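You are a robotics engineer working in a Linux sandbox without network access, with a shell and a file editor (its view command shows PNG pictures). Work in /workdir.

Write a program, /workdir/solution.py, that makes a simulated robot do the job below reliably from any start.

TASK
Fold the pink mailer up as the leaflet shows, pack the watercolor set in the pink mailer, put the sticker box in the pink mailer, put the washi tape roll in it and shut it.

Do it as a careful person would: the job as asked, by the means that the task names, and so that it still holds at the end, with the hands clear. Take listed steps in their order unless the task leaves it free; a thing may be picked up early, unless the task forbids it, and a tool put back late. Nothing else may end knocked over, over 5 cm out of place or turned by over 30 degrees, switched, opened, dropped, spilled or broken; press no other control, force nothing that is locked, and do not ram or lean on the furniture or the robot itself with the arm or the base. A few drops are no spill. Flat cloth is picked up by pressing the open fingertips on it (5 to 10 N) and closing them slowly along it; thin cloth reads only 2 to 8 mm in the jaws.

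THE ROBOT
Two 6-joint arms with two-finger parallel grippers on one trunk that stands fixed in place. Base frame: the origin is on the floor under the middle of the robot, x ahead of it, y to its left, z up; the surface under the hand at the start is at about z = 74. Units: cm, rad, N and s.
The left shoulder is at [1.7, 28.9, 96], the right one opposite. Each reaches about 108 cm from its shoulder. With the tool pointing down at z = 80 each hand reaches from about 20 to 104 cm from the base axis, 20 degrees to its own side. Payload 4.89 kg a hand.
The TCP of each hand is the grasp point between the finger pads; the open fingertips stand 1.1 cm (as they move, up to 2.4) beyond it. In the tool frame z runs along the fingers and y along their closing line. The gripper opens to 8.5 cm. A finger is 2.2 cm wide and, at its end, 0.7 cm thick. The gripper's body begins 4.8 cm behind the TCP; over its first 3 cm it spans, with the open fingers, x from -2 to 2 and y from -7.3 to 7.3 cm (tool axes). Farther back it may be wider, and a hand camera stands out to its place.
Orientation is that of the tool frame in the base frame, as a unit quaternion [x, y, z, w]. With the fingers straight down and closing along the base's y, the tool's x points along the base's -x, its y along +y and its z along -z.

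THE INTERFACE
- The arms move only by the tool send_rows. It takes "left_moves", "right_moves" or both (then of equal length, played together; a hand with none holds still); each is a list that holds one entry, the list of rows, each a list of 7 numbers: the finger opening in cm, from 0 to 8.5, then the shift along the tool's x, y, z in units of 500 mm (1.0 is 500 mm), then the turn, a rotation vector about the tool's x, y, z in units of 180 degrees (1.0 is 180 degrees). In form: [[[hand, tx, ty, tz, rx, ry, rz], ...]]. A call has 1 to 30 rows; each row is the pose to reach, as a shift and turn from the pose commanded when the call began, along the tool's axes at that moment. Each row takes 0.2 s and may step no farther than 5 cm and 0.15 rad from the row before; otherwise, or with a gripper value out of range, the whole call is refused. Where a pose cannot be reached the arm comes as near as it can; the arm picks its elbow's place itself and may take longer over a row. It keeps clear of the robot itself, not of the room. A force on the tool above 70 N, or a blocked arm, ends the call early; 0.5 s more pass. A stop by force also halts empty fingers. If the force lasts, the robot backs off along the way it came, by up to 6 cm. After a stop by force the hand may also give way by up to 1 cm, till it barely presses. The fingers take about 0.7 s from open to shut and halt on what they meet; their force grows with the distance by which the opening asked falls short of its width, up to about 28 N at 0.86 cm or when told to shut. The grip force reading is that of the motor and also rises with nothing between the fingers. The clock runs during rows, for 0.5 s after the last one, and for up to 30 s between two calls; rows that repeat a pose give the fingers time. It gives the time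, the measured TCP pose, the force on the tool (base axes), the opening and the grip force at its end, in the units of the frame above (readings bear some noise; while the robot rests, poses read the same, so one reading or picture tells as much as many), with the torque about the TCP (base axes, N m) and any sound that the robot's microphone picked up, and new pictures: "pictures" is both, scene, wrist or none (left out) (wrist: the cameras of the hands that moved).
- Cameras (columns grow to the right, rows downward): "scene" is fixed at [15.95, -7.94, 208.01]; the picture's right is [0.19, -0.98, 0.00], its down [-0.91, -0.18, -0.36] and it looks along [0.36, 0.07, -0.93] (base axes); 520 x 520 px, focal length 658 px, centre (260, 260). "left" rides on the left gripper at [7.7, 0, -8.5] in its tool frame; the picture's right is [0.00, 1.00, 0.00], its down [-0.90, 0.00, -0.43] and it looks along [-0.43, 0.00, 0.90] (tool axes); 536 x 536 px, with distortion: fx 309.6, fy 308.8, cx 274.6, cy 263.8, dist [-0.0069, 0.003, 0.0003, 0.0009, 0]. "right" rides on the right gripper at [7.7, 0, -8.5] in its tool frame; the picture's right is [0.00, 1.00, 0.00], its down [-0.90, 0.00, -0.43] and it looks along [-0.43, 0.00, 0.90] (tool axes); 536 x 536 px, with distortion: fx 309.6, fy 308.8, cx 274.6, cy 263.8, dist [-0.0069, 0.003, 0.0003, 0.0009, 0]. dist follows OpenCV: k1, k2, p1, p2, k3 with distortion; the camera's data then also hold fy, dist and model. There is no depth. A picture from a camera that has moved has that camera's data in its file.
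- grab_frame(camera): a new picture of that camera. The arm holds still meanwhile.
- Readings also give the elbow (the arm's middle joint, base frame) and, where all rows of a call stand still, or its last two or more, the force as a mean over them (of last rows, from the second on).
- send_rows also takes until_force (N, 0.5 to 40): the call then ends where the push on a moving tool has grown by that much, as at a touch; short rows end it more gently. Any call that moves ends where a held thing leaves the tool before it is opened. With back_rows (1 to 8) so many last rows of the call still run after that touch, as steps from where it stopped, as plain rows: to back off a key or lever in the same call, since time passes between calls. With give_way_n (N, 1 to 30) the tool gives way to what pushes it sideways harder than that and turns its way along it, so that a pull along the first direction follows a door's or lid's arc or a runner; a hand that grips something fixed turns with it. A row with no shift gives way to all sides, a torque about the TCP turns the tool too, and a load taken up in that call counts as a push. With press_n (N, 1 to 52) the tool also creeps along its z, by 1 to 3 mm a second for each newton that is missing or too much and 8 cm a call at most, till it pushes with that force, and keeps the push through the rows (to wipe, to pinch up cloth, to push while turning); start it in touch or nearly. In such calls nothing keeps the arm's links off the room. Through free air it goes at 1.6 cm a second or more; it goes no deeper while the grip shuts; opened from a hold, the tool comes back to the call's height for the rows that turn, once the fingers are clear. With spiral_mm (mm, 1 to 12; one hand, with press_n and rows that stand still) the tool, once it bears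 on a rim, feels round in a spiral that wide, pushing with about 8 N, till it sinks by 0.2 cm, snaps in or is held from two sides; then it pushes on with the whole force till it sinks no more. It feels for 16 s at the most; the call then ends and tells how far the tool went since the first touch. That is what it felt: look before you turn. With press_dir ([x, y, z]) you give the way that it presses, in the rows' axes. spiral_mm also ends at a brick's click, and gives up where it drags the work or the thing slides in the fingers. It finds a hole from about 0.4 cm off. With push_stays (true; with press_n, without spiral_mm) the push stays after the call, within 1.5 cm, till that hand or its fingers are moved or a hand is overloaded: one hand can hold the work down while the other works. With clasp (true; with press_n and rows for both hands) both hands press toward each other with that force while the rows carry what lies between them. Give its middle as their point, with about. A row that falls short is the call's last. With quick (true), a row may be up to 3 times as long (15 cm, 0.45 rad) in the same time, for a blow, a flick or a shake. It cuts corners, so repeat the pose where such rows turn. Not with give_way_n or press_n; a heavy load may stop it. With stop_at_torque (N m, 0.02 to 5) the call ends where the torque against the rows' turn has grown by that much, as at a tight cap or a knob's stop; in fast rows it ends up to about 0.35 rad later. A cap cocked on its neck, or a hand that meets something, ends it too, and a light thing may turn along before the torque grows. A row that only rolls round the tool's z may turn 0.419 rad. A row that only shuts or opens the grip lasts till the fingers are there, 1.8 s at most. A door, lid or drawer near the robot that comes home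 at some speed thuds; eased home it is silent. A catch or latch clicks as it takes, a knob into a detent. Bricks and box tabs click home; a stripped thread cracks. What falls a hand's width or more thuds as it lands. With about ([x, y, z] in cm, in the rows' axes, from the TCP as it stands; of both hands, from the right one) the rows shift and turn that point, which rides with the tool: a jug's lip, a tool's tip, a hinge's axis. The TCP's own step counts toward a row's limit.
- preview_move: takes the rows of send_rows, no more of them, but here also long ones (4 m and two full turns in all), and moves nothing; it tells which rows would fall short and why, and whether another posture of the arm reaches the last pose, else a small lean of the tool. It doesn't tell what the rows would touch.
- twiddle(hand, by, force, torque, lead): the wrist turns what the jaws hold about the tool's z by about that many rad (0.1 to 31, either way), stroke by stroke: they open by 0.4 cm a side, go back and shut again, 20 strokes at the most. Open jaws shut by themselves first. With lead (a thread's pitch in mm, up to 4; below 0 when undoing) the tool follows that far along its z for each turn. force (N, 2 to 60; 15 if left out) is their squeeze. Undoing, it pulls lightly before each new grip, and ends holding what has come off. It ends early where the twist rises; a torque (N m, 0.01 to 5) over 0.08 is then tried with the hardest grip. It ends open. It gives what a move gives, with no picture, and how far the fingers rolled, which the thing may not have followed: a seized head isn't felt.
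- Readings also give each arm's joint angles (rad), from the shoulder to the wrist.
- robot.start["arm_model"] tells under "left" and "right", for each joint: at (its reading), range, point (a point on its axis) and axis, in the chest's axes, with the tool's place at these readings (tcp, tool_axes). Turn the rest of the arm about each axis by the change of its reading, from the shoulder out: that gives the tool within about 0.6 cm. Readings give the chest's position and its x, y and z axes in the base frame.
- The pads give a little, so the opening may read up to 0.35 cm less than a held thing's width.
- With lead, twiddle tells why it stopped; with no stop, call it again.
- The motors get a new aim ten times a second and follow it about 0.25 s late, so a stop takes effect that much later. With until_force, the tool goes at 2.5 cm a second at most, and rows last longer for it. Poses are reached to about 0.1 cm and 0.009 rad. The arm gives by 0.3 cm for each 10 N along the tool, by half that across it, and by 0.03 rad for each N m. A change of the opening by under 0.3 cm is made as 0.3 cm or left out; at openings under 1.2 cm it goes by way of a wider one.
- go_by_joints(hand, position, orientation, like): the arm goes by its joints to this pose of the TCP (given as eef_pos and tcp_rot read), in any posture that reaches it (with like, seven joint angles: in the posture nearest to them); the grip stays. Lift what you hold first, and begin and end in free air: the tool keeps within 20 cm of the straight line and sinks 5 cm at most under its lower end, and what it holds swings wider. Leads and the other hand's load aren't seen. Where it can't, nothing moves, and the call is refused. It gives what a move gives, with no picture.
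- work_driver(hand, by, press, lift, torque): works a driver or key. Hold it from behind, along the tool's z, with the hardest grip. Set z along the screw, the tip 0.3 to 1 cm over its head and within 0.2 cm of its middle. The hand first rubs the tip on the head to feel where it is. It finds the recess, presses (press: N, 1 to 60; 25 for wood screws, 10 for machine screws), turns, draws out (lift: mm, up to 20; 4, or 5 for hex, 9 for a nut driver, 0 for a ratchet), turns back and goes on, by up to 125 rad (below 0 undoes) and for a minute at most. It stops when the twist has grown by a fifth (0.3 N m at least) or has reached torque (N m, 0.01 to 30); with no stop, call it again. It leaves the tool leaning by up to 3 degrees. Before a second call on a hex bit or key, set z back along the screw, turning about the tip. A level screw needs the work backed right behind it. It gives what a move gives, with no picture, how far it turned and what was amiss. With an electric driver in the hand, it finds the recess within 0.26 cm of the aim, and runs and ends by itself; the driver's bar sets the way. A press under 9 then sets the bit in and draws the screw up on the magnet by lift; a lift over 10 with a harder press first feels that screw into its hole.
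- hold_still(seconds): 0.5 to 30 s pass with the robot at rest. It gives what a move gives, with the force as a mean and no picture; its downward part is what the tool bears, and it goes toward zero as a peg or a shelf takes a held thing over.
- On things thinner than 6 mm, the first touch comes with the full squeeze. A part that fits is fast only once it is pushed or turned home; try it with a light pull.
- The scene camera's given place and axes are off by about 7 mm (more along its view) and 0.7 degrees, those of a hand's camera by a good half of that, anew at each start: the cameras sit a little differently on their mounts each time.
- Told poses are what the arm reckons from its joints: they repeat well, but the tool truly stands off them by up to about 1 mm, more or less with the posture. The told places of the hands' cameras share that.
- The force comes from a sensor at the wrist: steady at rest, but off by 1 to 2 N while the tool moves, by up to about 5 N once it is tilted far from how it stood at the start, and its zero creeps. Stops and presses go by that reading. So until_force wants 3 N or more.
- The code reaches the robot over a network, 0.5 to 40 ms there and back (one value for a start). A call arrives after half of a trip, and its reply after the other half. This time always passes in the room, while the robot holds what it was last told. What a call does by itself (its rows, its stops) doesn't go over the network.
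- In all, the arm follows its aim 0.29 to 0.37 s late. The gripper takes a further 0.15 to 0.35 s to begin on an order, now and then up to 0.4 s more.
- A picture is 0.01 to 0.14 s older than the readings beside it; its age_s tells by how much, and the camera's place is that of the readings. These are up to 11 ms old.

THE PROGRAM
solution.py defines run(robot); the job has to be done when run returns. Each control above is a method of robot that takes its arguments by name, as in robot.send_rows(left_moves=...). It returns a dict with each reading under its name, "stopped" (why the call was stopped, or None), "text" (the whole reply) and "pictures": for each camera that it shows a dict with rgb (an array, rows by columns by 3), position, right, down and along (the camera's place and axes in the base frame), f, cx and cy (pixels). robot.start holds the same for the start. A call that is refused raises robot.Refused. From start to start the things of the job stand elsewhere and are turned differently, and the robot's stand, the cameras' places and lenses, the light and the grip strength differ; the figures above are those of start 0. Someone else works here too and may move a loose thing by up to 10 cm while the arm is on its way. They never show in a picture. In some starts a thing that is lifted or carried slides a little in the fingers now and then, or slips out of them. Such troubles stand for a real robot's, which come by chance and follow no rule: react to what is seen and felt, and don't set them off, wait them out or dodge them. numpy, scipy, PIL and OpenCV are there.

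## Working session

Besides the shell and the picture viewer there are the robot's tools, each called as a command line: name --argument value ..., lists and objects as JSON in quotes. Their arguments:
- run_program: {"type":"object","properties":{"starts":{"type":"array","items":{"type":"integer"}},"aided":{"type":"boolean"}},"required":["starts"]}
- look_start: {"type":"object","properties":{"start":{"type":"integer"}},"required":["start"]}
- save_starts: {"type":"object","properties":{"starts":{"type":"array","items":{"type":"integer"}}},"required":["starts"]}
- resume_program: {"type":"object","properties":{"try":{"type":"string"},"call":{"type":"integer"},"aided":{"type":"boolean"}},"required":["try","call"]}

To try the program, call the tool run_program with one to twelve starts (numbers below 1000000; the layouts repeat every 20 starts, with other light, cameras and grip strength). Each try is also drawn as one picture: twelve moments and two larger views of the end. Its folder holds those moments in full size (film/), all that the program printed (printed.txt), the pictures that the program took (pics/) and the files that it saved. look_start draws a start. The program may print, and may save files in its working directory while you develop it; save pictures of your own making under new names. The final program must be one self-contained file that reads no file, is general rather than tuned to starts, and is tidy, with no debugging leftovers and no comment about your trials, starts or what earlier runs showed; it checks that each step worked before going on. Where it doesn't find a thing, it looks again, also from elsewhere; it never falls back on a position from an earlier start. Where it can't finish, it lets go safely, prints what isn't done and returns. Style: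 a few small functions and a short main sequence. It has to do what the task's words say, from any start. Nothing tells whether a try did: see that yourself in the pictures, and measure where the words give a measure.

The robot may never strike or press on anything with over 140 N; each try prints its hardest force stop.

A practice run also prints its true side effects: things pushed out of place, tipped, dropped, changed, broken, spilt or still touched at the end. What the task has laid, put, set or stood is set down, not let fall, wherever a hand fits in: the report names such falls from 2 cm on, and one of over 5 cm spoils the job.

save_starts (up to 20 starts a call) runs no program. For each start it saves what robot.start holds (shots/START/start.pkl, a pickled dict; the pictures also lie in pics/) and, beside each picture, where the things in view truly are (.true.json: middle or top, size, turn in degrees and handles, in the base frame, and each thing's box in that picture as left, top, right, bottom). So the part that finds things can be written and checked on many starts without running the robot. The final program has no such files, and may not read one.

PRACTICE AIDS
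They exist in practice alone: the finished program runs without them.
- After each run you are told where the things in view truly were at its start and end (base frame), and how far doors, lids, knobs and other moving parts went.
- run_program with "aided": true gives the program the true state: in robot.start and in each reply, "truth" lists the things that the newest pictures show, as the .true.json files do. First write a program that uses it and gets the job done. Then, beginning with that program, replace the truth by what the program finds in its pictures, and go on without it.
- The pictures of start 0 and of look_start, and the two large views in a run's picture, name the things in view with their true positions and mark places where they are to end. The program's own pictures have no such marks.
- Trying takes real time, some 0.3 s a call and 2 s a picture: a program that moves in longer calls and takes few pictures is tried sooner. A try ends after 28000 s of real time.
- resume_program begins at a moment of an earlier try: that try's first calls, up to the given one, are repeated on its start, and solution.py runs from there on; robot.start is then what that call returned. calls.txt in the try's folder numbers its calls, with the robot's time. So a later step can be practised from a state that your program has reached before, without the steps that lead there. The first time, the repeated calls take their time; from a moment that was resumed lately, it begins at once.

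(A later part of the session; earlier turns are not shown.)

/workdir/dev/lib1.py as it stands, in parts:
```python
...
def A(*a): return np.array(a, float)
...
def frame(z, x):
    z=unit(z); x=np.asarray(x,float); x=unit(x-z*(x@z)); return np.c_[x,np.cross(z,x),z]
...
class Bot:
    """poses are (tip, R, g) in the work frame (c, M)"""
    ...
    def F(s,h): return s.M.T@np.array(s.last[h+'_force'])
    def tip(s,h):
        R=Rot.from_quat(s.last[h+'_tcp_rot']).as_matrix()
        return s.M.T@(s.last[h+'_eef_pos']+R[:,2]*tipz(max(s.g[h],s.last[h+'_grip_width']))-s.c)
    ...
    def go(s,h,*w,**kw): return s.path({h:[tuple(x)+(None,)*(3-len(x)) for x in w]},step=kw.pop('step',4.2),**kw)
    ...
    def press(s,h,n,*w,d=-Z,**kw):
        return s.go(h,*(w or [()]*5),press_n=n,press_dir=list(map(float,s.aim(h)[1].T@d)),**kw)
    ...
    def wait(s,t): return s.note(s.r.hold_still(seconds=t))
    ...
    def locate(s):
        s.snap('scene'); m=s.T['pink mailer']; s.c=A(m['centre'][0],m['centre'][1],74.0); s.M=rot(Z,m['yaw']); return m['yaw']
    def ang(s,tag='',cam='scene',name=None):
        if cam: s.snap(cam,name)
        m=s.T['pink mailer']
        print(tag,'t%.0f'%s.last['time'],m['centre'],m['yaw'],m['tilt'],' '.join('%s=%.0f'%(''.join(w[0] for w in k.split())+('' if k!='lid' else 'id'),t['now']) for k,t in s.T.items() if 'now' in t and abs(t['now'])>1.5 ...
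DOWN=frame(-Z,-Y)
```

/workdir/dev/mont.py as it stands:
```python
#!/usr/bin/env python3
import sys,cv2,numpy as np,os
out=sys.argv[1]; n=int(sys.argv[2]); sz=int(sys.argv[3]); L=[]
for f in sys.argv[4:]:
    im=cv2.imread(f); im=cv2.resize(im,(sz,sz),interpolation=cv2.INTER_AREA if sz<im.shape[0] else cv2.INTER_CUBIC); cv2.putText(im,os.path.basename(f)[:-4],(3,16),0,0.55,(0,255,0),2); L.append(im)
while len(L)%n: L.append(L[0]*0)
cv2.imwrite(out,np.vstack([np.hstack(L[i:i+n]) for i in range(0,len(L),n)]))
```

```bash
cd /workdir; ls dev runs; cat dev/lib1.py
```

```text
dev:
cv0.py
dry.py
e1.py
e2.py
e3.py
e4.py
e5.py
fitbody.py
kin.py
lib0.py
lib1.py
mk
mont.py
s0.py
s1.py
s2.py

runs:
002_start4
003_start4
004_start4
005_start4
006_start4
007_start4
008_start4
009_start4
010_start4
011_start4
012_start4
013_start4
014_start4
015_start4
016_start4
017_start4
018_start4
019_start4
020_start4
021_start4
022_start4
023_start4
024_start4
025_start4
026_start4
027_start4
028_start4
import numpy as np, cv2, json, pickle
from scipy.spatial.transform import Rotation as Rot
np.set_printoptions(precision=1, suppress=True, linewidth=170)
def A(*a): return np.array(a, float)
def unit(v): v=np.asarray(v,float); return v/np.linalg.norm(v)
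def frame(z, x):
    z=unit(z); x=np.asarray(x,float); x=unit(x-z*(x@z)); return np.c_[x,np.cross(z,x),z]
def rot(axis,deg): return Rot.from_rotvec(unit(axis)*np.radians(deg)).as_matrix()
def sin(d): return np.sin(np.radians(d))
def cos(d): return np.cos(np.radians(d))
def az(d): return A(cos(d),sin(d),0)
def wrap(d): return (d+180)%360-180
X,Y,Z=np.eye(3)
def tipz(g): return np.interp(g,[0,2,4,6,7.5,8.5],[2.4,2.35,2.2,1.85,1.45,1.1])
def lean(to,deg,cam):
    return frame(-(cos(deg)*Z+sin(deg)*unit(to)),cam)
def backoff(R,n):
    """tip centre offset from a plane with outward normal n"""
    return n*(1.1*abs(R[:,0]@n)+0.7*abs(R[:,1]@n))
L,Rt='left','right'
class Bot:
    """poses are (tip, R, g) in the work frame (c, M)"""
    def __init__(s,robot):
        s.r=robot; s.T={}; s.note(robot.start); s.p={}; s.R={}; s.g={}; s.c=A(0,0,0); s.M=np.eye(3); s.log=[]
        for h in (L,Rt):
            s.sync(h); s.g[h]=float(np.clip(s.last[h+'_grip_width'],0,8.5))
            if s.g[h]<0.3: s.g[h]=0.
    def note(s,o):
        s.last=o
        for t in (o.get('truth') or []): s.T[t['name'].replace('pink mailer ','')]=t
        return o
    def sync(s,h): s.p[h]=np.array(s.last[h+'_eef_pos']); s.R[h]=Rot.from_quat(s.last[h+'_tcp_rot']).as_matrix()
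    def F(s,h): return s.M.T@np.array(s.last[h+'_force'])
    def tip(s,h):
        R=Rot.from_quat(s.last[h+'_tcp_rot']).as_matrix()
        return s.M.T@(s.last[h+'_eef_pos']+R[:,2]*tipz(max(s.g[h],s.last[h+'_grip_width']))-s.c)
    def aim(s,h): return s.M.T@(s.p[h]+s.R[h][:,2]*tipz(s.g[h])-s.c), s.M.T@s.R[h], s.g[h]
    def path(s,W,step=4.5,turn=0.14,settle=False,**kw):
        hs=list(W); rows={h:[] for h in hs}; cur={h:s.aim(h) for h in hs}
        n=max(len(W[h]) for h in hs)
        W={h:list(W[h])+[(None,None,None)]*(n-len(W[h])+2*settle) for h in hs}
        for i in range(len(W[hs[0]])):
            tg={h:tuple(c if a is None else a for a,c in zip(W[h][i],cur[h])) for h in hs}
            rv={h:Rot.from_matrix(cur[h][1].T@tg[h][1]).as_rotvec() for h in hs}
            n=int(np.ceil(max([1]+[max((np.linalg.norm(tg[h][0]-cur[h][0]))/step,np.linalg.norm(rv[h])/turn) for h in hs])-1e-6))
            for h in hs:
                for k in range(1,n+1):
                    R=s.M@cur[h][1]@Rot.from_rotvec(rv[h]*k/n).as_matrix(); t=cur[h][0]+(tg[h][0]-cur[h][0])*k/n
                    tz=tipz(cur[h][2])+(tipz(tg[h][2])-tipz(cur[h][2]))*k/n
                    rows[h].append((s.c+s.M@t-R[:,2]*tz,R,tg[h][2]))
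            cur=tg
        N=len(rows[hs[0]]); pics=kw.pop('pictures',None)
        for a in range(0,N,30):
            args=dict(kw)
            if a+30>=N and pics: args['pictures']=pics
            for h in hs:
                args[h+'_moves']=[[[float(g)]+list(map(float,s.R[h].T@(p-s.p[h])/50))+list(map(float,Rot.from_matrix(s.R[h].T@R).as_rotvec()/np.pi)) for p,R,g in rows[h][a:a+30]]]
            o=s.note(s.r.send_rows(**args))
            for h in hs:
                s.p[h],s.R[h],s.g[h]=rows[h][min(a+30,N)-1]
                off=np.linalg.norm(o[h+'_eef_pos']-s.p[h])
                if o['stopped'] or 'press_n' in kw or (settle and a+30>=N): s.sync(h)
                elif off>1.0: print('SHORT',h,round(off,1),[l[:200] for l in o['text'].split('\n') if not l.startswith(('left_','right_','time','chest'))]); raise SystemExit
            if o['stopped']:
                (print('stopped:',o['stopped'][:140]) if 'as much as was asked' not in o['stopped'] else 0); break
        return o
    def go(s,h,*w,**kw): return s.path({h:[tuple(x)+(None,)*(3-len(x)) for x in w]},step=kw.pop('step',4.2),**kw)
    def both(s,l,r,**kw):
        f=lambda w:[tuple(x)+(None,)*(3-len(x)) for x in w]
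        return s.path({L:f(l),Rt:f(r)},step=kw.pop('step',4.2),**kw)
    def press(s,h,n,*w,d=-Z,**kw):
        return s.go(h,*(w or [()]*5),press_n=n,press_dir=list(map(float,s.aim(h)[1].T@d)),**kw)
    def by(s,h,d): return s.aim(h)[0]+d
    def wait(s,t): return s.note(s.r.hold_still(seconds=t))
    def snap(s,cam,name=None):
        o=s.r.grab_frame(camera=cam)
        for t in (o.get('truth') or []): s.T[t['name'].replace('pink mailer ','')]=t
        pic=o['pictures'][cam]
        if name:
            cv2.imwrite(name+'.png',np.array(pic['rgb'])[:,:,::-1]); pickle.dump((pic,dict(s.T)),open(name+'.pkl','wb'))
        return pic
    def locate(s):
        s.snap('scene'); m=s.T['pink mailer']; s.c=A(m['centre'][0],m['centre'][1],74.0); s.M=rot(Z,m['yaw']); return m['yaw']
    def ang(s,tag='',cam='scene',name=None):
        if cam: s.snap(cam,name)
        m=s.T['pink mailer']
        print(tag,'t%.0f'%s.last['time'],m['centre'],m['yaw'],m['tilt'],' '.join('%s=%.0f'%(''.join(w[0] for w in k.split())+('' if k!='lid' else 'id'),t['now']) for k,t in s.T.items() if 'now' in t and abs(t['now'])>1.5))
DOWN=frame(-Z,-Y)
```

```bash
cd /workdir; cat dev/s0.py dev/s1.py dev/s2.py
```

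```text
def carry(b,goal):
    yaw=b.locate(); d=wrap(-90-yaw); R=DOWN; S={L:A(-1,1,1),Rt:A(1,1,1)}
    b.both(*[[(A(15.2,13.3,12)*S[h],R,0),(A(15.2,13.3,0.5)*S[h],)] for h in S])
    b.both([()]*4,[()]*4,press_n=4)
    z={h:b.aim(h)[0][2]*Z for h in S}
    b.both(*[[(A(11.7,12.95,0)*S[h]+z[h],)] for h in S],press_n=4,step=1); b.ang(f'in {b.tip(L)} {b.F(L)} {b.tip(Rt)} {b.F(Rt)}')
    z={h:b.aim(h)[0][2]*Z for h in S}; t=b.M.T@(goal-b.c)
    b.both(*[[(rot(Z,d*k)@(A(11.7,12.95,0)*S[h])+t*k+z[h],rot(Z,d*k)@R) for k in np.linspace(0,1,15)[1:]] for h in S],press_n=4,step=2)
    b.ang(f'at {b.tip(L)} {b.F(L)} {b.tip(Rt)} {b.F(Rt)}'); b.c=goal; b.M=rot(Z,-90)
    b.both(*[[(b.by(h,X*S[h]*1.0),),(b.by(h,X*S[h]*1.0+8*Z),)] for h in S],settle=True)
    b.locate(); b.ang('dragged',None)
def hold(b,h,p,R,via=(),n=20):
    b.go(h,*via,(p+6*Z,R,0),(p+0.6*Z+backoff(R,Z),)); b.press(h,n,push_stays=True)
def back(b):
    R=lean(az(30),65,az(-60))
    P=lambda a,x,r: A(x,5.65+r*cos(a),0.1+r*sin(a))+backoff(R,A(0,sin(a),-cos(a)))
    b.both([(A(-3,-10,8),DOWN),(A(-3,-10,0.8),)],[(A(12,28,10),R),(A(9.5,27,2.6),)])
    b.go(L,(A(-3,-10,-1.2),),step=0.4); b.ang('see',Rt)
    b.go(Rt,(A(4.5,24.4,2.6),),step=1.5)
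    b.go(L,(A(-3,-10,1),),step=0.6)
    hold(b,L,A(-2,-0.4,0),lean(-Y,40,-Y),n=30); b.ang(f'hold {b.F(L)}',Rt)
    b.go(Rt,*[(P(a,4.5,18.8),) for a in np.linspace(12,85,16)],*[(P(a,x,r),) for a,x,r in((85,5.5,12),(83,4.5,5.2))],step=2); b.ang(f'85 {b.F(Rt)}')
    b.go(Rt,*[(P(a,4.5,5.2),) for a in np.linspace(90,157,8)],step=1); b.ang(f'140 {b.F(Rt)}',name='b140')
    b.wait(10)
    b.go(Rt,*[(P(a,5,4.8),) for a in np.linspace(130,70,5)],(A(20,13,7),),(A(24,0,14),)); 
    b.go(L,(b.by(L,A(0,-2,5)),),settle=True); b.ang('back done')
HOOK=lean(-Y,33,-Y); U=-HOOK[:,2]; FACE=-HOOK[:,0]
def front(b):
    R=lean(-Y,35,X); u=-R[:,2]; f=np.cross(u,X)
    P=lambda a,r: A(5,-5.65-r*cos(a),0.1+r*sin(a))-0.75*f
    hold(b,L,A(-4,2.3,0),lean(-X,22,-Y),n=30)
    t=P(0,6.45)-2.2*u
    b.go(Rt,(A(18,4,14),DOWN),(A(6,-8,10),R),(t+A(0,-1.8,4),),(t+A(0,-1.6,-0.7),),(t-1.0*Z,)); b.ang('under',Rt)
    b.go(Rt,(t+1.5*Z,),*[(P(a,6.45)-2.2*u,) for a in (25,35,45,55)],*[(P(a,r),) for a,r in((70,4.5),(80,4.8),(90,5))],step=1.0); b.ang(f'90 {b.F(Rt)}')
    b.go(Rt,*[(P(a,5),) for a in np.linspace(100,151,6)],step=1); b.ang(f'140 {b.F(Rt)}',name='f140')
    b.wait(10)
    b.go(Rt,*[(P(a,5),) for a in np.linspace(130,70,4)],(A(6,-10,10),)); b.ang('front done')
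def ear(b,s,e):
    """s: side +1 right; e: -1 front, +1 back"""
    h=Rt if s>0 else L; m=A(s,e,1)
    R=lean(az(-30)*m,50,A(-0.5*s*e,-0.87,0))
    P=lambda a,r: (A(8.5+r*cos(a),5.75-r*sin(a),1.3))*m+backoff(R,A(sin(a),cos(a),0)*m)
    if e<0: b.go(h,(A(8,7,11)*m,DOWN),(A(10,10,9)*m,R),(A(14,10,2)*m,),(A(12.5,8.6,2)*m,))
    else: b.go(h,(A(17,3,7)*m,),(A(17.5,10,3)*m,R),(A(15,10,2)*m,),(A(12.5,8.6,2)*m,))
    b.go(h,*[(P(a,3.6),) for a in np.linspace(0,90,7)],step=1.2); b.ang(f'ear90 {b.F(h)}',h)
    b.go(h,*[(P(a,3.7),) for a in np.linspace(100,163,6)],step=1); b.ang(f'ear165 {b.F(h)}',h,f'ear{s}{e}')
    b.wait(4)
    b.go(h,*[(P(a,3.8),) for a in np.linspace(150,80,4)],(A(12,2,8)*m,)); b.ang('ear done')
def side(b,s):
    h=Rt if s>0 else L; m=A(s,1,1); g=5.5
    K=lambda d: lean(X*s,d,-Y); R=K(45); u=A(sin(45),0,cos(45)); f=A(-cos(45),0,sin(45))
    E=lambda a,y,r=13.4: A(8.83+r*cos(a),y,r*sin(a))
    Q=lambda a,y: (E(a,y)-2.4*u-0.9*f)*m
    W=lambda x,z,g=g: (A(x+g/2,0,z)*m,DOWN,g)
    t=Q(0,-5.0); o=X*s
    b.go(h,(A(15,1,10)*m,K(20)),(t+2.4*o+8*Z,R),(t+2.4*o-0.8*Z,),(t-0.8*Z,)); b.ang(f'under {b.F(h)}',h,f'under{s}')
    b.go(h,(Q(15,-5),),(Q(20,-3),),(Q(30,-1),),(Q(45,0),),*[((E(a,0,11.2)-0.7*f)*m,) for a in(55,65,75,88)],step=1.2); b.ang(f'up {b.F(h)}',h,f'up{s}')
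    b.go(h,W(9.6,11.2,0),W(9.8,11.2,2),W(9.8,11.2,4),W(9.8,11.2),W(8.5,11.1),W(6.5,10.1),W(5.2,8.6),W(4.7,7.1),step=1); b.ang(f'over {b.F(h)}',h,f'over{s}')
    b.go(h,W(4.7,3.2),step=0.7); b.ang(f'down {b.F(h)}',h,f'down{s}')
    o=b.go(h,W(4.3,3.2,5),W(5.1,3.2,4),W(6.1,3.2,3),W(7.1,3.2,2),W(7.7,3.2,1.3),W(8.2,3.2,0.5),(),(),(),step=0.5); b.ang(f'pinch {b.F(h)} {b.last[h+"_grip_width"]} {[l for l in o["text"].split(chr(10)) if not l.startswith(("left_","right_","time","chest"))][:3]}',h,f'pinch{s}')
    b.go(h,(None,None,3),(),(),(A(8.5,-2,14)*m,)); b.ang('side done',h,f'side{s}')
def lift(b,h,to):
    b.go(h,(b.by(h,2*Z),),(b.by(h,11*Z),),(to,DOWN),settle=True)
def restore(b,s):
    h=Rt if s>0 else L; m=A(s,1,1); R=lean(az(30)*m,65,az(-60)*m)
    b.go(h,(A(17,3,8)*m,),(A(17,11,4)*m,R),(A(5,10,3.5)*m,))
    b.go(h,(A(5,5.65,3.5)*m+backoff(R,Y),),(),step=0.8); b.ang(f'rb {b.F(h)}')
    b.go(h,(A(5,10,3.5)*m,),(A(17,11,4)*m,),(A(17,6,9)*m,lean(X*s,20,-Y)),(A(11,-9.5,9)*m,DOWN),(A(5,-9.5,3)*m,))
    b.go(h,(A(5,-6.7,3)*m,),(),step=0.8); b.ang(f'rf {b.F(h)}')
    b.go(h,(A(5,-9.5,3)*m,),(A(9,-9.5,10)*m,)); b.ang('restored')
def run(robot):
    b=Bot(robot); carry(b,A(39.5+2.65,0,74)); back(b); b.locate(); front(b); b.locate(); ear(b,1,-1); ear(b,1,1)
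    lift(b,L,A(-22,0,14)); b.locate()
    hold(b,Rt,A(2.5,-0.4,0),lean(X,22,X),via=[(A(8,-1,14),DOWN)],n=30); ear(b,-1,-1); ear(b,-1,1); restore(b,-1); b.locate(); side(b,-1)
def heard(o): return [l for l in o["text"].split(chr(10)) if not l.startswith(("left","right","time","chest"))][:3]
def seat(b,s):
    h=Rt if s>0 else L; m=A(s,1,1)
    b.go(h,(A(8.5,0,9)*m,DOWN,0),(),(),(A(8.3,0,7.3)*m,))
    o=b.press(h,12,*[()]*8); b.ang(f'seat {b.tip(h)} {b.F(h)} {heard(o)}',h)
    b.go(h,(A(8.5,0,10)*m,),(A(10,-2,15)*m,),settle=True); b.ang('seated')
PHI=70; E_=A(0,cos(PHI),sin(PHI)); N_=A(0,-sin(PHI),cos(PHI))
def LP(x,s,t): return A(x,6.45,6.55)+s*E_+t*N_
def flap(b):
    R=frame(-E_,X); g=5.5
    W=lambda t,s,g=g:(LP(2.5,s,t-g/2),R,g)
    b.go(Rt,(A(20,4,24),DOWN,0),(A(18,15,26),R),W(-3.5,19,0),W(-3,15.3,0),W(-3,15.3,2),W(-3,15.3,4),W(-3,15.3))
    b.go(Rt,W(0.6,15.3),W(2.2,14.5),step=1); b.ang(f'f45 {b.F(Rt)}',Rt,'f45')
    b.go(Rt,W(3.5,13),W(4,11.4),step=1); b.ang(f'f90 {b.F(Rt)}',Rt,'f90')
    b.go(Rt,W(4,7.6),step=0.8); b.ang(f'f130 {b.F(Rt)}',Rt,'f130')
    b.go(Rt,*[W(g_-0.3,7.6,g_) for g_ in(4.5,3.5,2.5,1.5,0.5)],(),(),step=0.5); b.ang(f'f170 {b.F(Rt)} {b.last["right_grip_width"]}',Rt,'f170')
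    b.wait(12)
    b.go(Rt,*[W(g_-0.8,7.6,g_) for g_ in(2,4,5.5)],W(4.7,13),W(4.7,17),step=1.5); b.ang('flap done')
def wing(b,s):
    h=Rt if s>0 else L; m=A(s,1,1); g=5.3
    R=frame(-(sin(55)*X*s+cos(55)*E_),-E_)
    W=lambda x,t,g=g:(LP((x+0.63)*s,5.7,t-g/2),R,g)
    b.go(h,(LP(17*s,14,0),),W(17,-3),W(11.6,-3))
    b.go(h,W(11.6,0.4),W(10.9,1.9),step=1); b.ang(f'w45 {b.F(h)}',h,f'w45{s}')
    b.go(h,W(9.6,3.2),W(8,3.8),step=1); b.ang(f'w90 {b.F(h)}',h,f'w90{s}')
    b.go(h,W(4.3,3.8),step=0.8); b.ang(f'w130 {b.F(h)}',h,f'w130{s}')
    b.go(h,*[W(4.3,g_-0.3,g_) for g_ in(4.3,3.3,2.3,1.5)],(),(),step=0.5); b.ang(f'w160 {b.F(h)}',h,f'w160{s}')
    b.wait(3)
    b.go(h,*[W(4.3,g_-0.8,g_) for g_ in(3,5.3)],W(10,4.5),W(15,4.5),step=1.5); b.ang('wing done')
def run(robot):
    b=Bot(robot); b.locate(); seat(b,-1)
    lift(b,Rt,A(20,0,15))
    hold(b,L,A(-2.5,-0.4,0),lean(-X,22,-X),via=[(A(-7,-1,14),lean(-X,22,-X))],n=30); side(b,1); seat(b,1)
```

resume_program --try "028_start4" --call 95 --aided true

```text
start 4: the program ran to its end; ended at 220 s after 26 calls; force stops 0; side effects: fm box is still touched; picture: runs/029_start4/film.png
truly, at the start (base frame, cm): pink mailer middle [57.0, -1.8, 74.1], turned -63.0 degrees; watercolor set middle [68.1, 25.9, 74.8], turned -90.0 degrees; pink mailer inside top [57.3, -1.6, 74.3], turned -63.0 degrees; sticker box middle [48.5, -35.1, 74.8], turned 113.0 degrees; washi tape roll middle [47.4, -25.3, 74.8], turned 26.0 degrees; yellow painting t-shirt middle [64.7, -58.0, 76.2], its own corners (two of the hem, then the upper outer ends) [[59.6, -60.3, 74.3], [65.1, -57.4, 74.2], [67.9, -64.2, 74.1], [60.3, -46.5, 74.1]], the middle of its top edge [69.2, -54.5, 74.2], 22% lying open; pink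 mailer left back ear middle [59.8, 12.0, 74.1], turned to 0.0 degrees (shut 90.0, open 0.0); pink mailer left wall top middle [49.9, 12.2, 74.1], turned to 0.0 degrees (shut 90.0, open 0.0); pink mailer left outer wall middle [51.5, 9.0, 74.1], turned to -0.0 degrees (shut 90.0, open 0.0); pink mailer left inner wall middle [48.3, 15.4, 74.1], turned to 0.0 degrees (shut 90.0, open 0.0); pink mailer left lid wing middle [68.1, 15.2, 74.1], turned to 0.0 degrees (shut 90.0, open 0.0); pink mailer back wall middle [64.9, 2.3, 74.1], turned to -0.0 degrees (shut 90.0, open 0.0); pink mailer lid middle [72.7, 6.2, 74.1], turned to -0.0 degrees (shut 90.0, open 0.0); pink mailer left front ear middle [44.2, 4.1, 74.1], turned to -0.0 degrees (shut 90.0, open 0.0); pink mailer right inner wall middle [65.7, -18.9, 74.1], turned to 0.0 degrees (shut 90.0, open 0.0); pink mailer tuck flap middle [80.2, 10.0, 74.1], turned to -0.0 degrees (shut 90.0, open 0.0)
truly, at the end (base frame, cm): pink mailer middle [41.9, 0.3, 74.1], turned -87.0 degrees; watercolor set middle [68.1, 25.9, 74.8], turned -90.0 degrees; pink mailer inside top [42.3, 0.3, 74.3], turned -87.0 degrees; sticker box middle [48.5, -35.1, 74.8], turned 113.0 degrees; washi tape roll middle [46.7, -25.8, 74.8], turned 37.0 degrees; pink mailer left front ear middle [38.1, 8.6, 77.4], turned to 89.4 degrees (shut 90.0, open 0.0); pink mailer front wall middle [36.1, 0.0, 77.4], turned to 86.9 degrees (shut 90.0, open 0.0); pink mailer back wall middle [48.0, 0.6, 77.4], turned to 82.0 degrees (shut 90.0, open 0.0); pink mailer left outer wall middle [41.3, 11.4, 76.5], turned to 45.8 degrees (shut 90.0, open 0.0); pink mailer left inner wall middle [41.3, 10.8, 80.9], turned to 64.3 degrees (shut 90.0, open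 0.0); pink mailer right inner wall middle [42.4, -10.0, 81.5], turned to 60.1 degrees (shut 90.0, open 0.0); pink mailer left wall top middle [41.2, 13.6, 79.2], turned to 44.1 degrees (shut 90.0, open 0.0); pink mailer right wall top middle [42.5, -12.7, 79.5], turned to 37.2 degrees (shut 90.0, open 0.0); pink mailer right front ear middle [39.0, -8.4, 77.4], turned to 89.5 degrees (shut 90.0, open 0.0); pink mailer right lid wing middle [51.0, -9.3, 85.7], turned to 0.0 degrees (shut 90.0, open 0.0); pink mailer lid middle [50.5, 0.7, 85.7], turned to -14.2 degrees (shut 90.0, open 0.0)
truly, parts that move: pink mailer left back ear turns from 90 (shut) to 0 (open) degrees: 0 at the start, -20.1 to 159.1 on the way, 87.3 at the end; pink mailer left wall top turns from 90 (shut) to 0 (open) degrees: 0 at the start, 0 to 82.1 on the way, 44.1 at the end; pink mailer left outer wall turns from 90 (shut) to 0 (open) degrees: -0 at the start, -0 to 90.4 on the way, 45.8 at the end; pink mailer left inner wall turns from 90 (shut) to 0 (open) degrees: 0 at the start, 0 to 110.1 on the way, 64.3 at the end; pink mailer left lid wing turns from 90 (shut) to 0 (open) degrees: 0 at the start, -0.1 to 0 on the way, -0.1 at the end; pink mailer back wall turns from 90 (shut) to 0 (open) degrees: -0 at the start, -1 to 143.7 on the way, 82 at the end; pink mailer lid turns from 90 (shut) to 0 (open) degrees: -0 at the start, -31.7 to 7 on the way, -14.2 at the end; pink mailer left front ear turns from 90 (shut) to 0 (open) degrees: -0 at the start, -27.9 to 160.3 on the way, 89.4 at the end
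seat [-8.3  0.   6.9] [-0.5 -2.3 11.1] [] t183 [41.8, 0.2, 74.1] -89.0 0 rfe=93 rbe=90 fw=87 bw=82 lwt=69 liw=109 low=90 lfe=90 lbe=90 lid=-14
seated t184 [41.8, 0.2, 74.1] -89.0 0 rfe=93 rbe=90 fw=87 bw=82 lwt=69 liw=109 low=90 lfe=90 lbe=90 lid=-14
under [ 0.3 -0.   0.2] t198 [41.7, 0.3, 74.1] -88.0 0 rfe=93 rbe=90 fw=87 bw=82 lwt=45 liw=66 low=46 lfe=89 lbe=90 lid=-14
up [ 1.2  0.2 -0.5] t203 [41.9, 0.3, 74.1] -87.0 0 rfe=92 rbe=90 fw=87 bw=81 row=83 lwt=45 liw=64 low=46 lfe=89 lbe=87 rwt=6 lid=-14 riw=6
over [0.3 0.5 2.8] t208 [41.9, 0.3, 74.1] -87.0 0 rfe=92 rbe=91 fw=87 bw=82 row=90 lwt=45 liw=64 low=46 lfe=89 lbe=87 rwt=65 lid=-14 riw=21
down [-1.  -0.8  2. ] t210 [41.9, 0.3, 74.1] -87.0 0 rfe=92 rbe=90 fw=87 bw=82 row=90 lwt=44 liw=64 low=46 lfe=89 lbe=87 rwt=69 lid=-14 riw=68
pinch [0.7 1.  0.2] 1.0 ["right joints allow a turn about the tool's z of: [2.443, -3.491]"] t212 [41.9, 0.3, 74.1] -87.0 0 rfe=90 rbe=90 fw=87 bw=82 row=90 lwt=44 liw=64 low=46 lfe=89 lbe=87 rwt=67 lid=-14 riw=113
side done t214 [41.9, 0.3, 74.1] -87.0 0 rfe=90 rbe=90 fw=87 bw=82 row=90 lwt=44 liw=64 low=46 lfe=89 lbe=87 rwt=37 lid=-14 riw=60
seat [8.2 0.  6.9] [-1.2 -2.  11. ] [] t218 [41.9, 0.3, 74.1] -87.0 0 rfe=90 rbe=90 fw=87 bw=82 row=50 lwt=44 liw=64 low=46 lfe=89 lbe=87 rwt=43 lid=-14 riw=74
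seated t220 [41.9, 0.3, 74.1] -87.0 0 rfe=90 rbe=90 fw=87 bw=82 row=50 lwt=44 liw=64 low=46 lfe=89 lbe=87 rwt=37 lid=-14 riw=60
```

View /workdir/runs/029_start4/film.png

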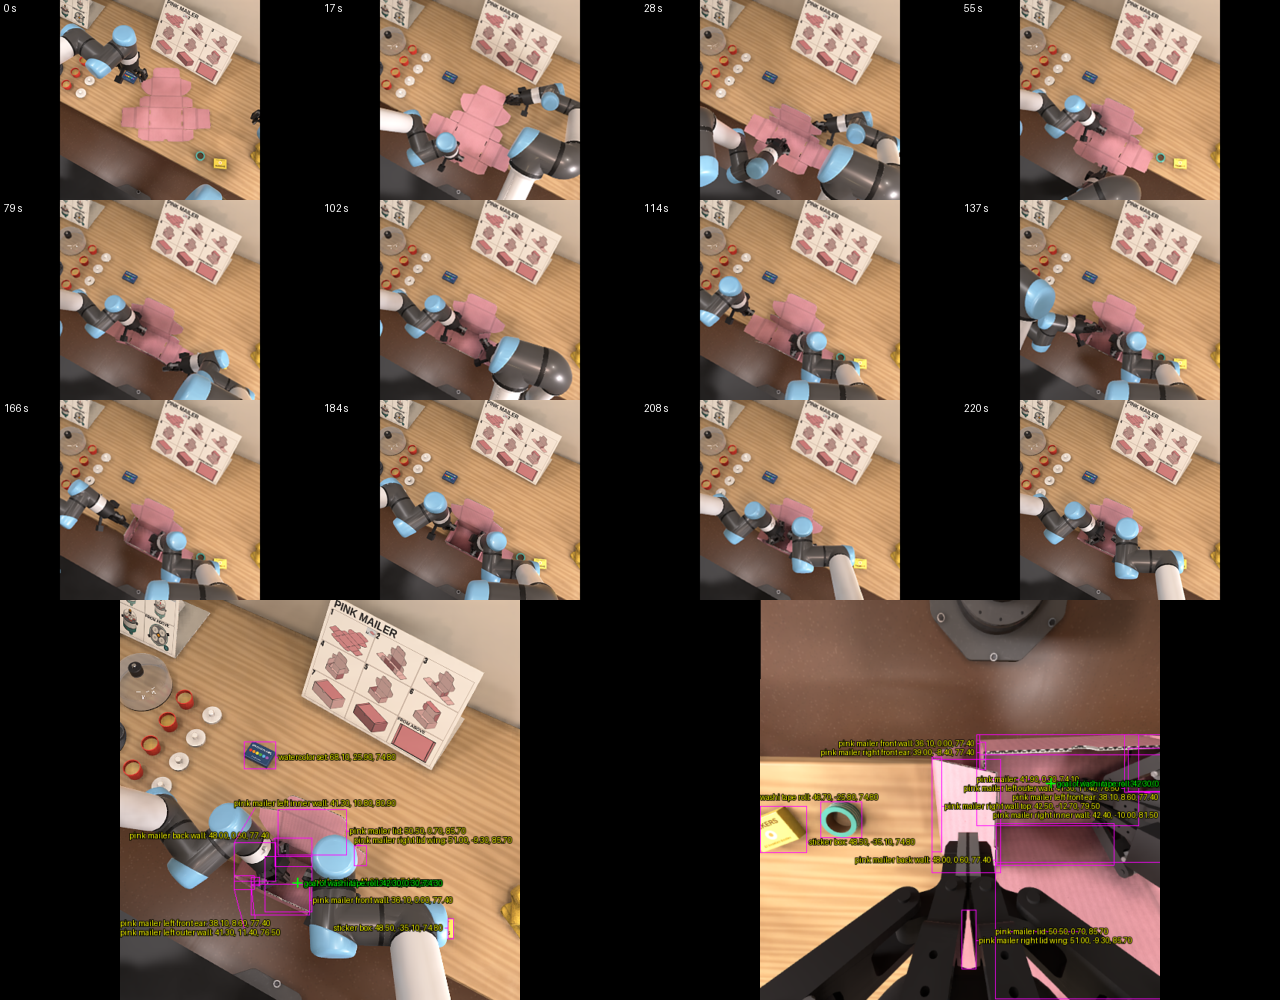

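```bash
cd /workdir; ls runs/029_start4 runs/029_start4/pics runs/028_start4; cat runs/029_start4/calls.txt | tail -30; tail -12 runs/028_start4/printed.txt
```

```text
runs/028_start4:
b140.pkl
b140.png
calls.txt
down-1.pkl
down-1.png
ear-1-1.pkl
ear-1-1.png
ear-11.pkl
ear-11.png
ear1-1.pkl
ear1-1.png
ear11.pkl
ear11.png
f140.pkl
f140.png
film
film.png
over-1.pkl
over-1.png
pics
pinch-1.pkl
pinch-1.png
printed.txt
side-1.pkl
side-1.png
solution.py
under-1.pkl
under-1.png
up-1.pkl
up-1.png

runs/029_start4:
calls.txt
down1.pkl
down1.png
film
film.png
over1.pkl
over1.png
pics
pinch1.pkl
pinch1.png
printed.txt
side1.pkl
side1.png
solution.py
under1.pkl
under1.png
up1.pkl
up1.png

runs/029_start4/pics:
119_left.json
119_left.png
120_scene.json
120_scene.png
123_left.json
123_left.png
125_scene.json
125_scene.png
131_right.json
131_right.png
133_right.json
133_right.png
136_right.json
136_right.png
138_right.json
138_right.png
140_right.json
140_right.png
142_right.json
142_right.png
145_right.json
145_right.png
148_scene.json
148_scene.png
92 176.0 s send_rows
93 176.1 s grab_frame
94 178.8 s send_rows
95 178.8 s grab_frame
96 178.8 s grab_frame
97 180.5 s send_rows
98 182.7 s send_rows
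99 182.8 s grab_frame
100 184.4 s send_rows
101 184.5 s grab_frame
102 189.6 s send_rows
103 193.6 s send_rows
104 195.2 s send_rows
105 198.2 s send_rows
106 198.2 s grab_frame
107 203.3 s send_rows
108 203.4 s grab_frame
109 207.8 s send_rows
110 207.8 s grab_frame
111 209.7 s send_rows
112 209.7 s grab_frame
113 212.4 s send_rows
114 212.4 s grab_frame
115 214.3 s send_rows
116 214.3 s grab_frame
117 216.0 s send_rows
118 218.2 s send_rows
119 218.3 s grab_frame
120 219.9 s send_rows
121 219.9 s grab_frame
ear90 [-1.2  0.5  0.1] t135 [41.7, 0.2, 74.1] -89.0 0 lbe=90 bw=90 lid=-14 lfe=93 rbe=90 fw=81 rfe=93
ear165 [-2.4 -0.7  0.3] t137 [41.7, 0.2, 74.1] -89.0 0 lbe=159 bw=75 lid=-14 lfe=93 rbe=90 fw=81 rfe=93
ear done t143 [41.7, 0.2, 74.1] -89.0 0 lbe=92 bw=74 lid=-14 lfe=93 rbe=90 fw=81 rfe=93
rb [-2.4  3.8  1. ] t150 [41.7, 0.2, 74.1] -89.0 0 lbe=92 bw=90 lid=-14 lfe=93 rbe=90 fw=81 rfe=93
rf [-0.1 -1.3 -0.4] t156 [41.7, 0.2, 74.1] -89.0 0 lbe=92 bw=82 lid=-14 lfe=93 rbe=90 fw=92 rfe=93
restored t158 [41.7, 0.2, 74.1] -89.0 0 lbe=92 bw=82 lid=-14 lfe=93 rbe=90 fw=88 rfe=93
under [-2.   0.1  0.8] t161 [41.8, 0.2, 74.1] -89.0 0 lbe=92 bw=82 lid=-14 lfe=93 rbe=90 fw=88 rfe=93
up [-2.3  0.9  1.2] t166 [41.8, 0.2, 74.1] -89.0 0 lbe=92 lwt=6 low=84 liw=6 bw=82 lid=-14 lfe=93 rbe=90 fw=88 rfe=93
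over [-1.4  0.5  3.3] t171 [41.8, 0.2, 74.1] -89.0 0 lbe=92 lwt=72 low=90 liw=14 bw=82 lid=-14 lfe=93 rbe=90 fw=88 rfe=93
down [0.7 0.5 1.4] t173 [41.8, 0.2, 74.1] -89.0 0 lbe=92 lwt=82 low=90 liw=53 bw=83 lid=-14 lfe=93 rbe=90 fw=88 rfe=93
pinch [-4.2 -0.3  2.7] 0.92 ["left joints allow a turn about the tool's z of: [3.491, -2.443]"] t176 [41.8, 0.2, 74.1] -89.0 0 lbe=90 lwt=70 low=90 liw=110 bw=82 lid=-14 lfe=90 rbe=90 fw=87 rfe=93
side done t179 [41.8, 0.2, 74.1] -89.0 0 lbe=90 lwt=69 low=90 liw=110 bw=82 lid=-14 lfe=90 rbe=90 fw=87 rfe=93
```

```bash
cd /workdir; python3 dev/mont.py v/m.png 3 500 runs/028_start4/down-1.png runs/028_start4/pinch-1.png runs/028_start4/side-1.png runs/029_start4/pics/119_left.png runs/029_start4/pinch1.png runs/029_start4/under1.png
```

```text
(no output)
```

View /workdir/v/m.png

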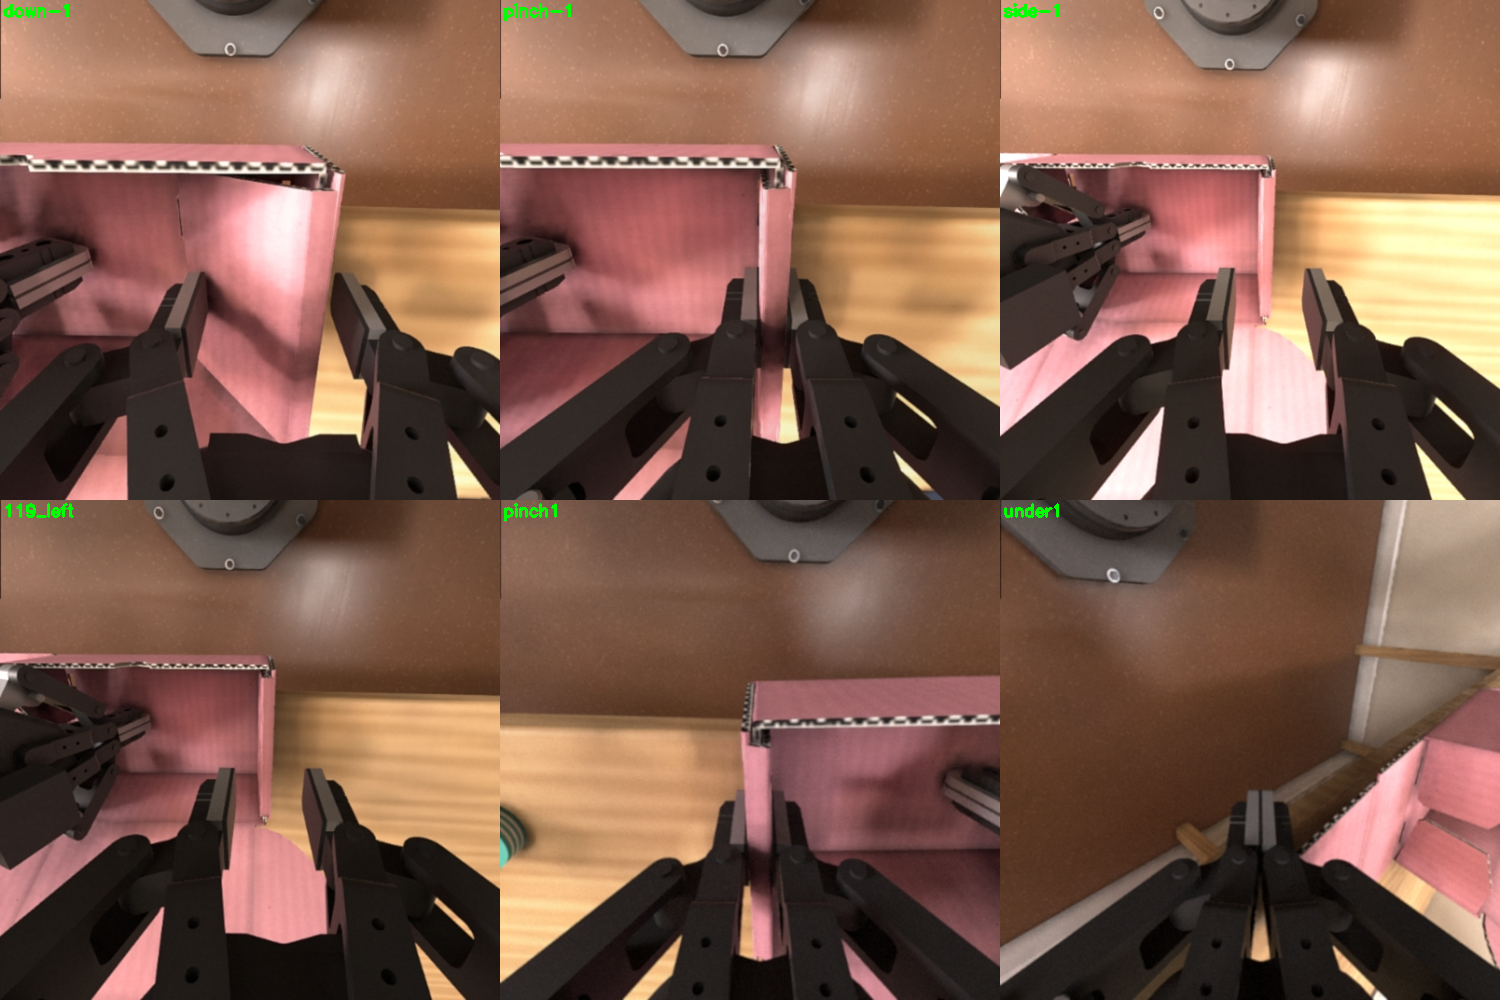

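```bash
cd /workdir/dev; cat > e6.py <<'E'
def heard(o): return [l[:150] for l in o["text"].split(chr(10)) if not l.startswith(("left","right","time","chest"))][:3]
def run(robot):
    b=Bot(robot); b.locate(); h=L; m=A(-1,1,1)
    b.go(h,(A(8.5,0,9)*m,DOWN,0),(),(),(A(8.3,0,7.3)*m,))
    for n in (10,20,30,45):
        o=b.press(h,n,*[()]*10); b.ang(f'seat{n} {np.round(b.tip(h),2).tolist()} {b.F(h)} {heard(o)}',h)
    print(list(o.keys()))
    b.go(h,(A(8.5,0,10)*m,),(A(10,-2,15)*m,),settle=True); b.ang('seated')
    b.go(h,(A(10,0,9)*m,frame(-Z,X))); b.ang('look',h,'look')
    b.wait(20); b.ang('later')
E
./mk lib1.py e6.py
```

```text
(no output)
```

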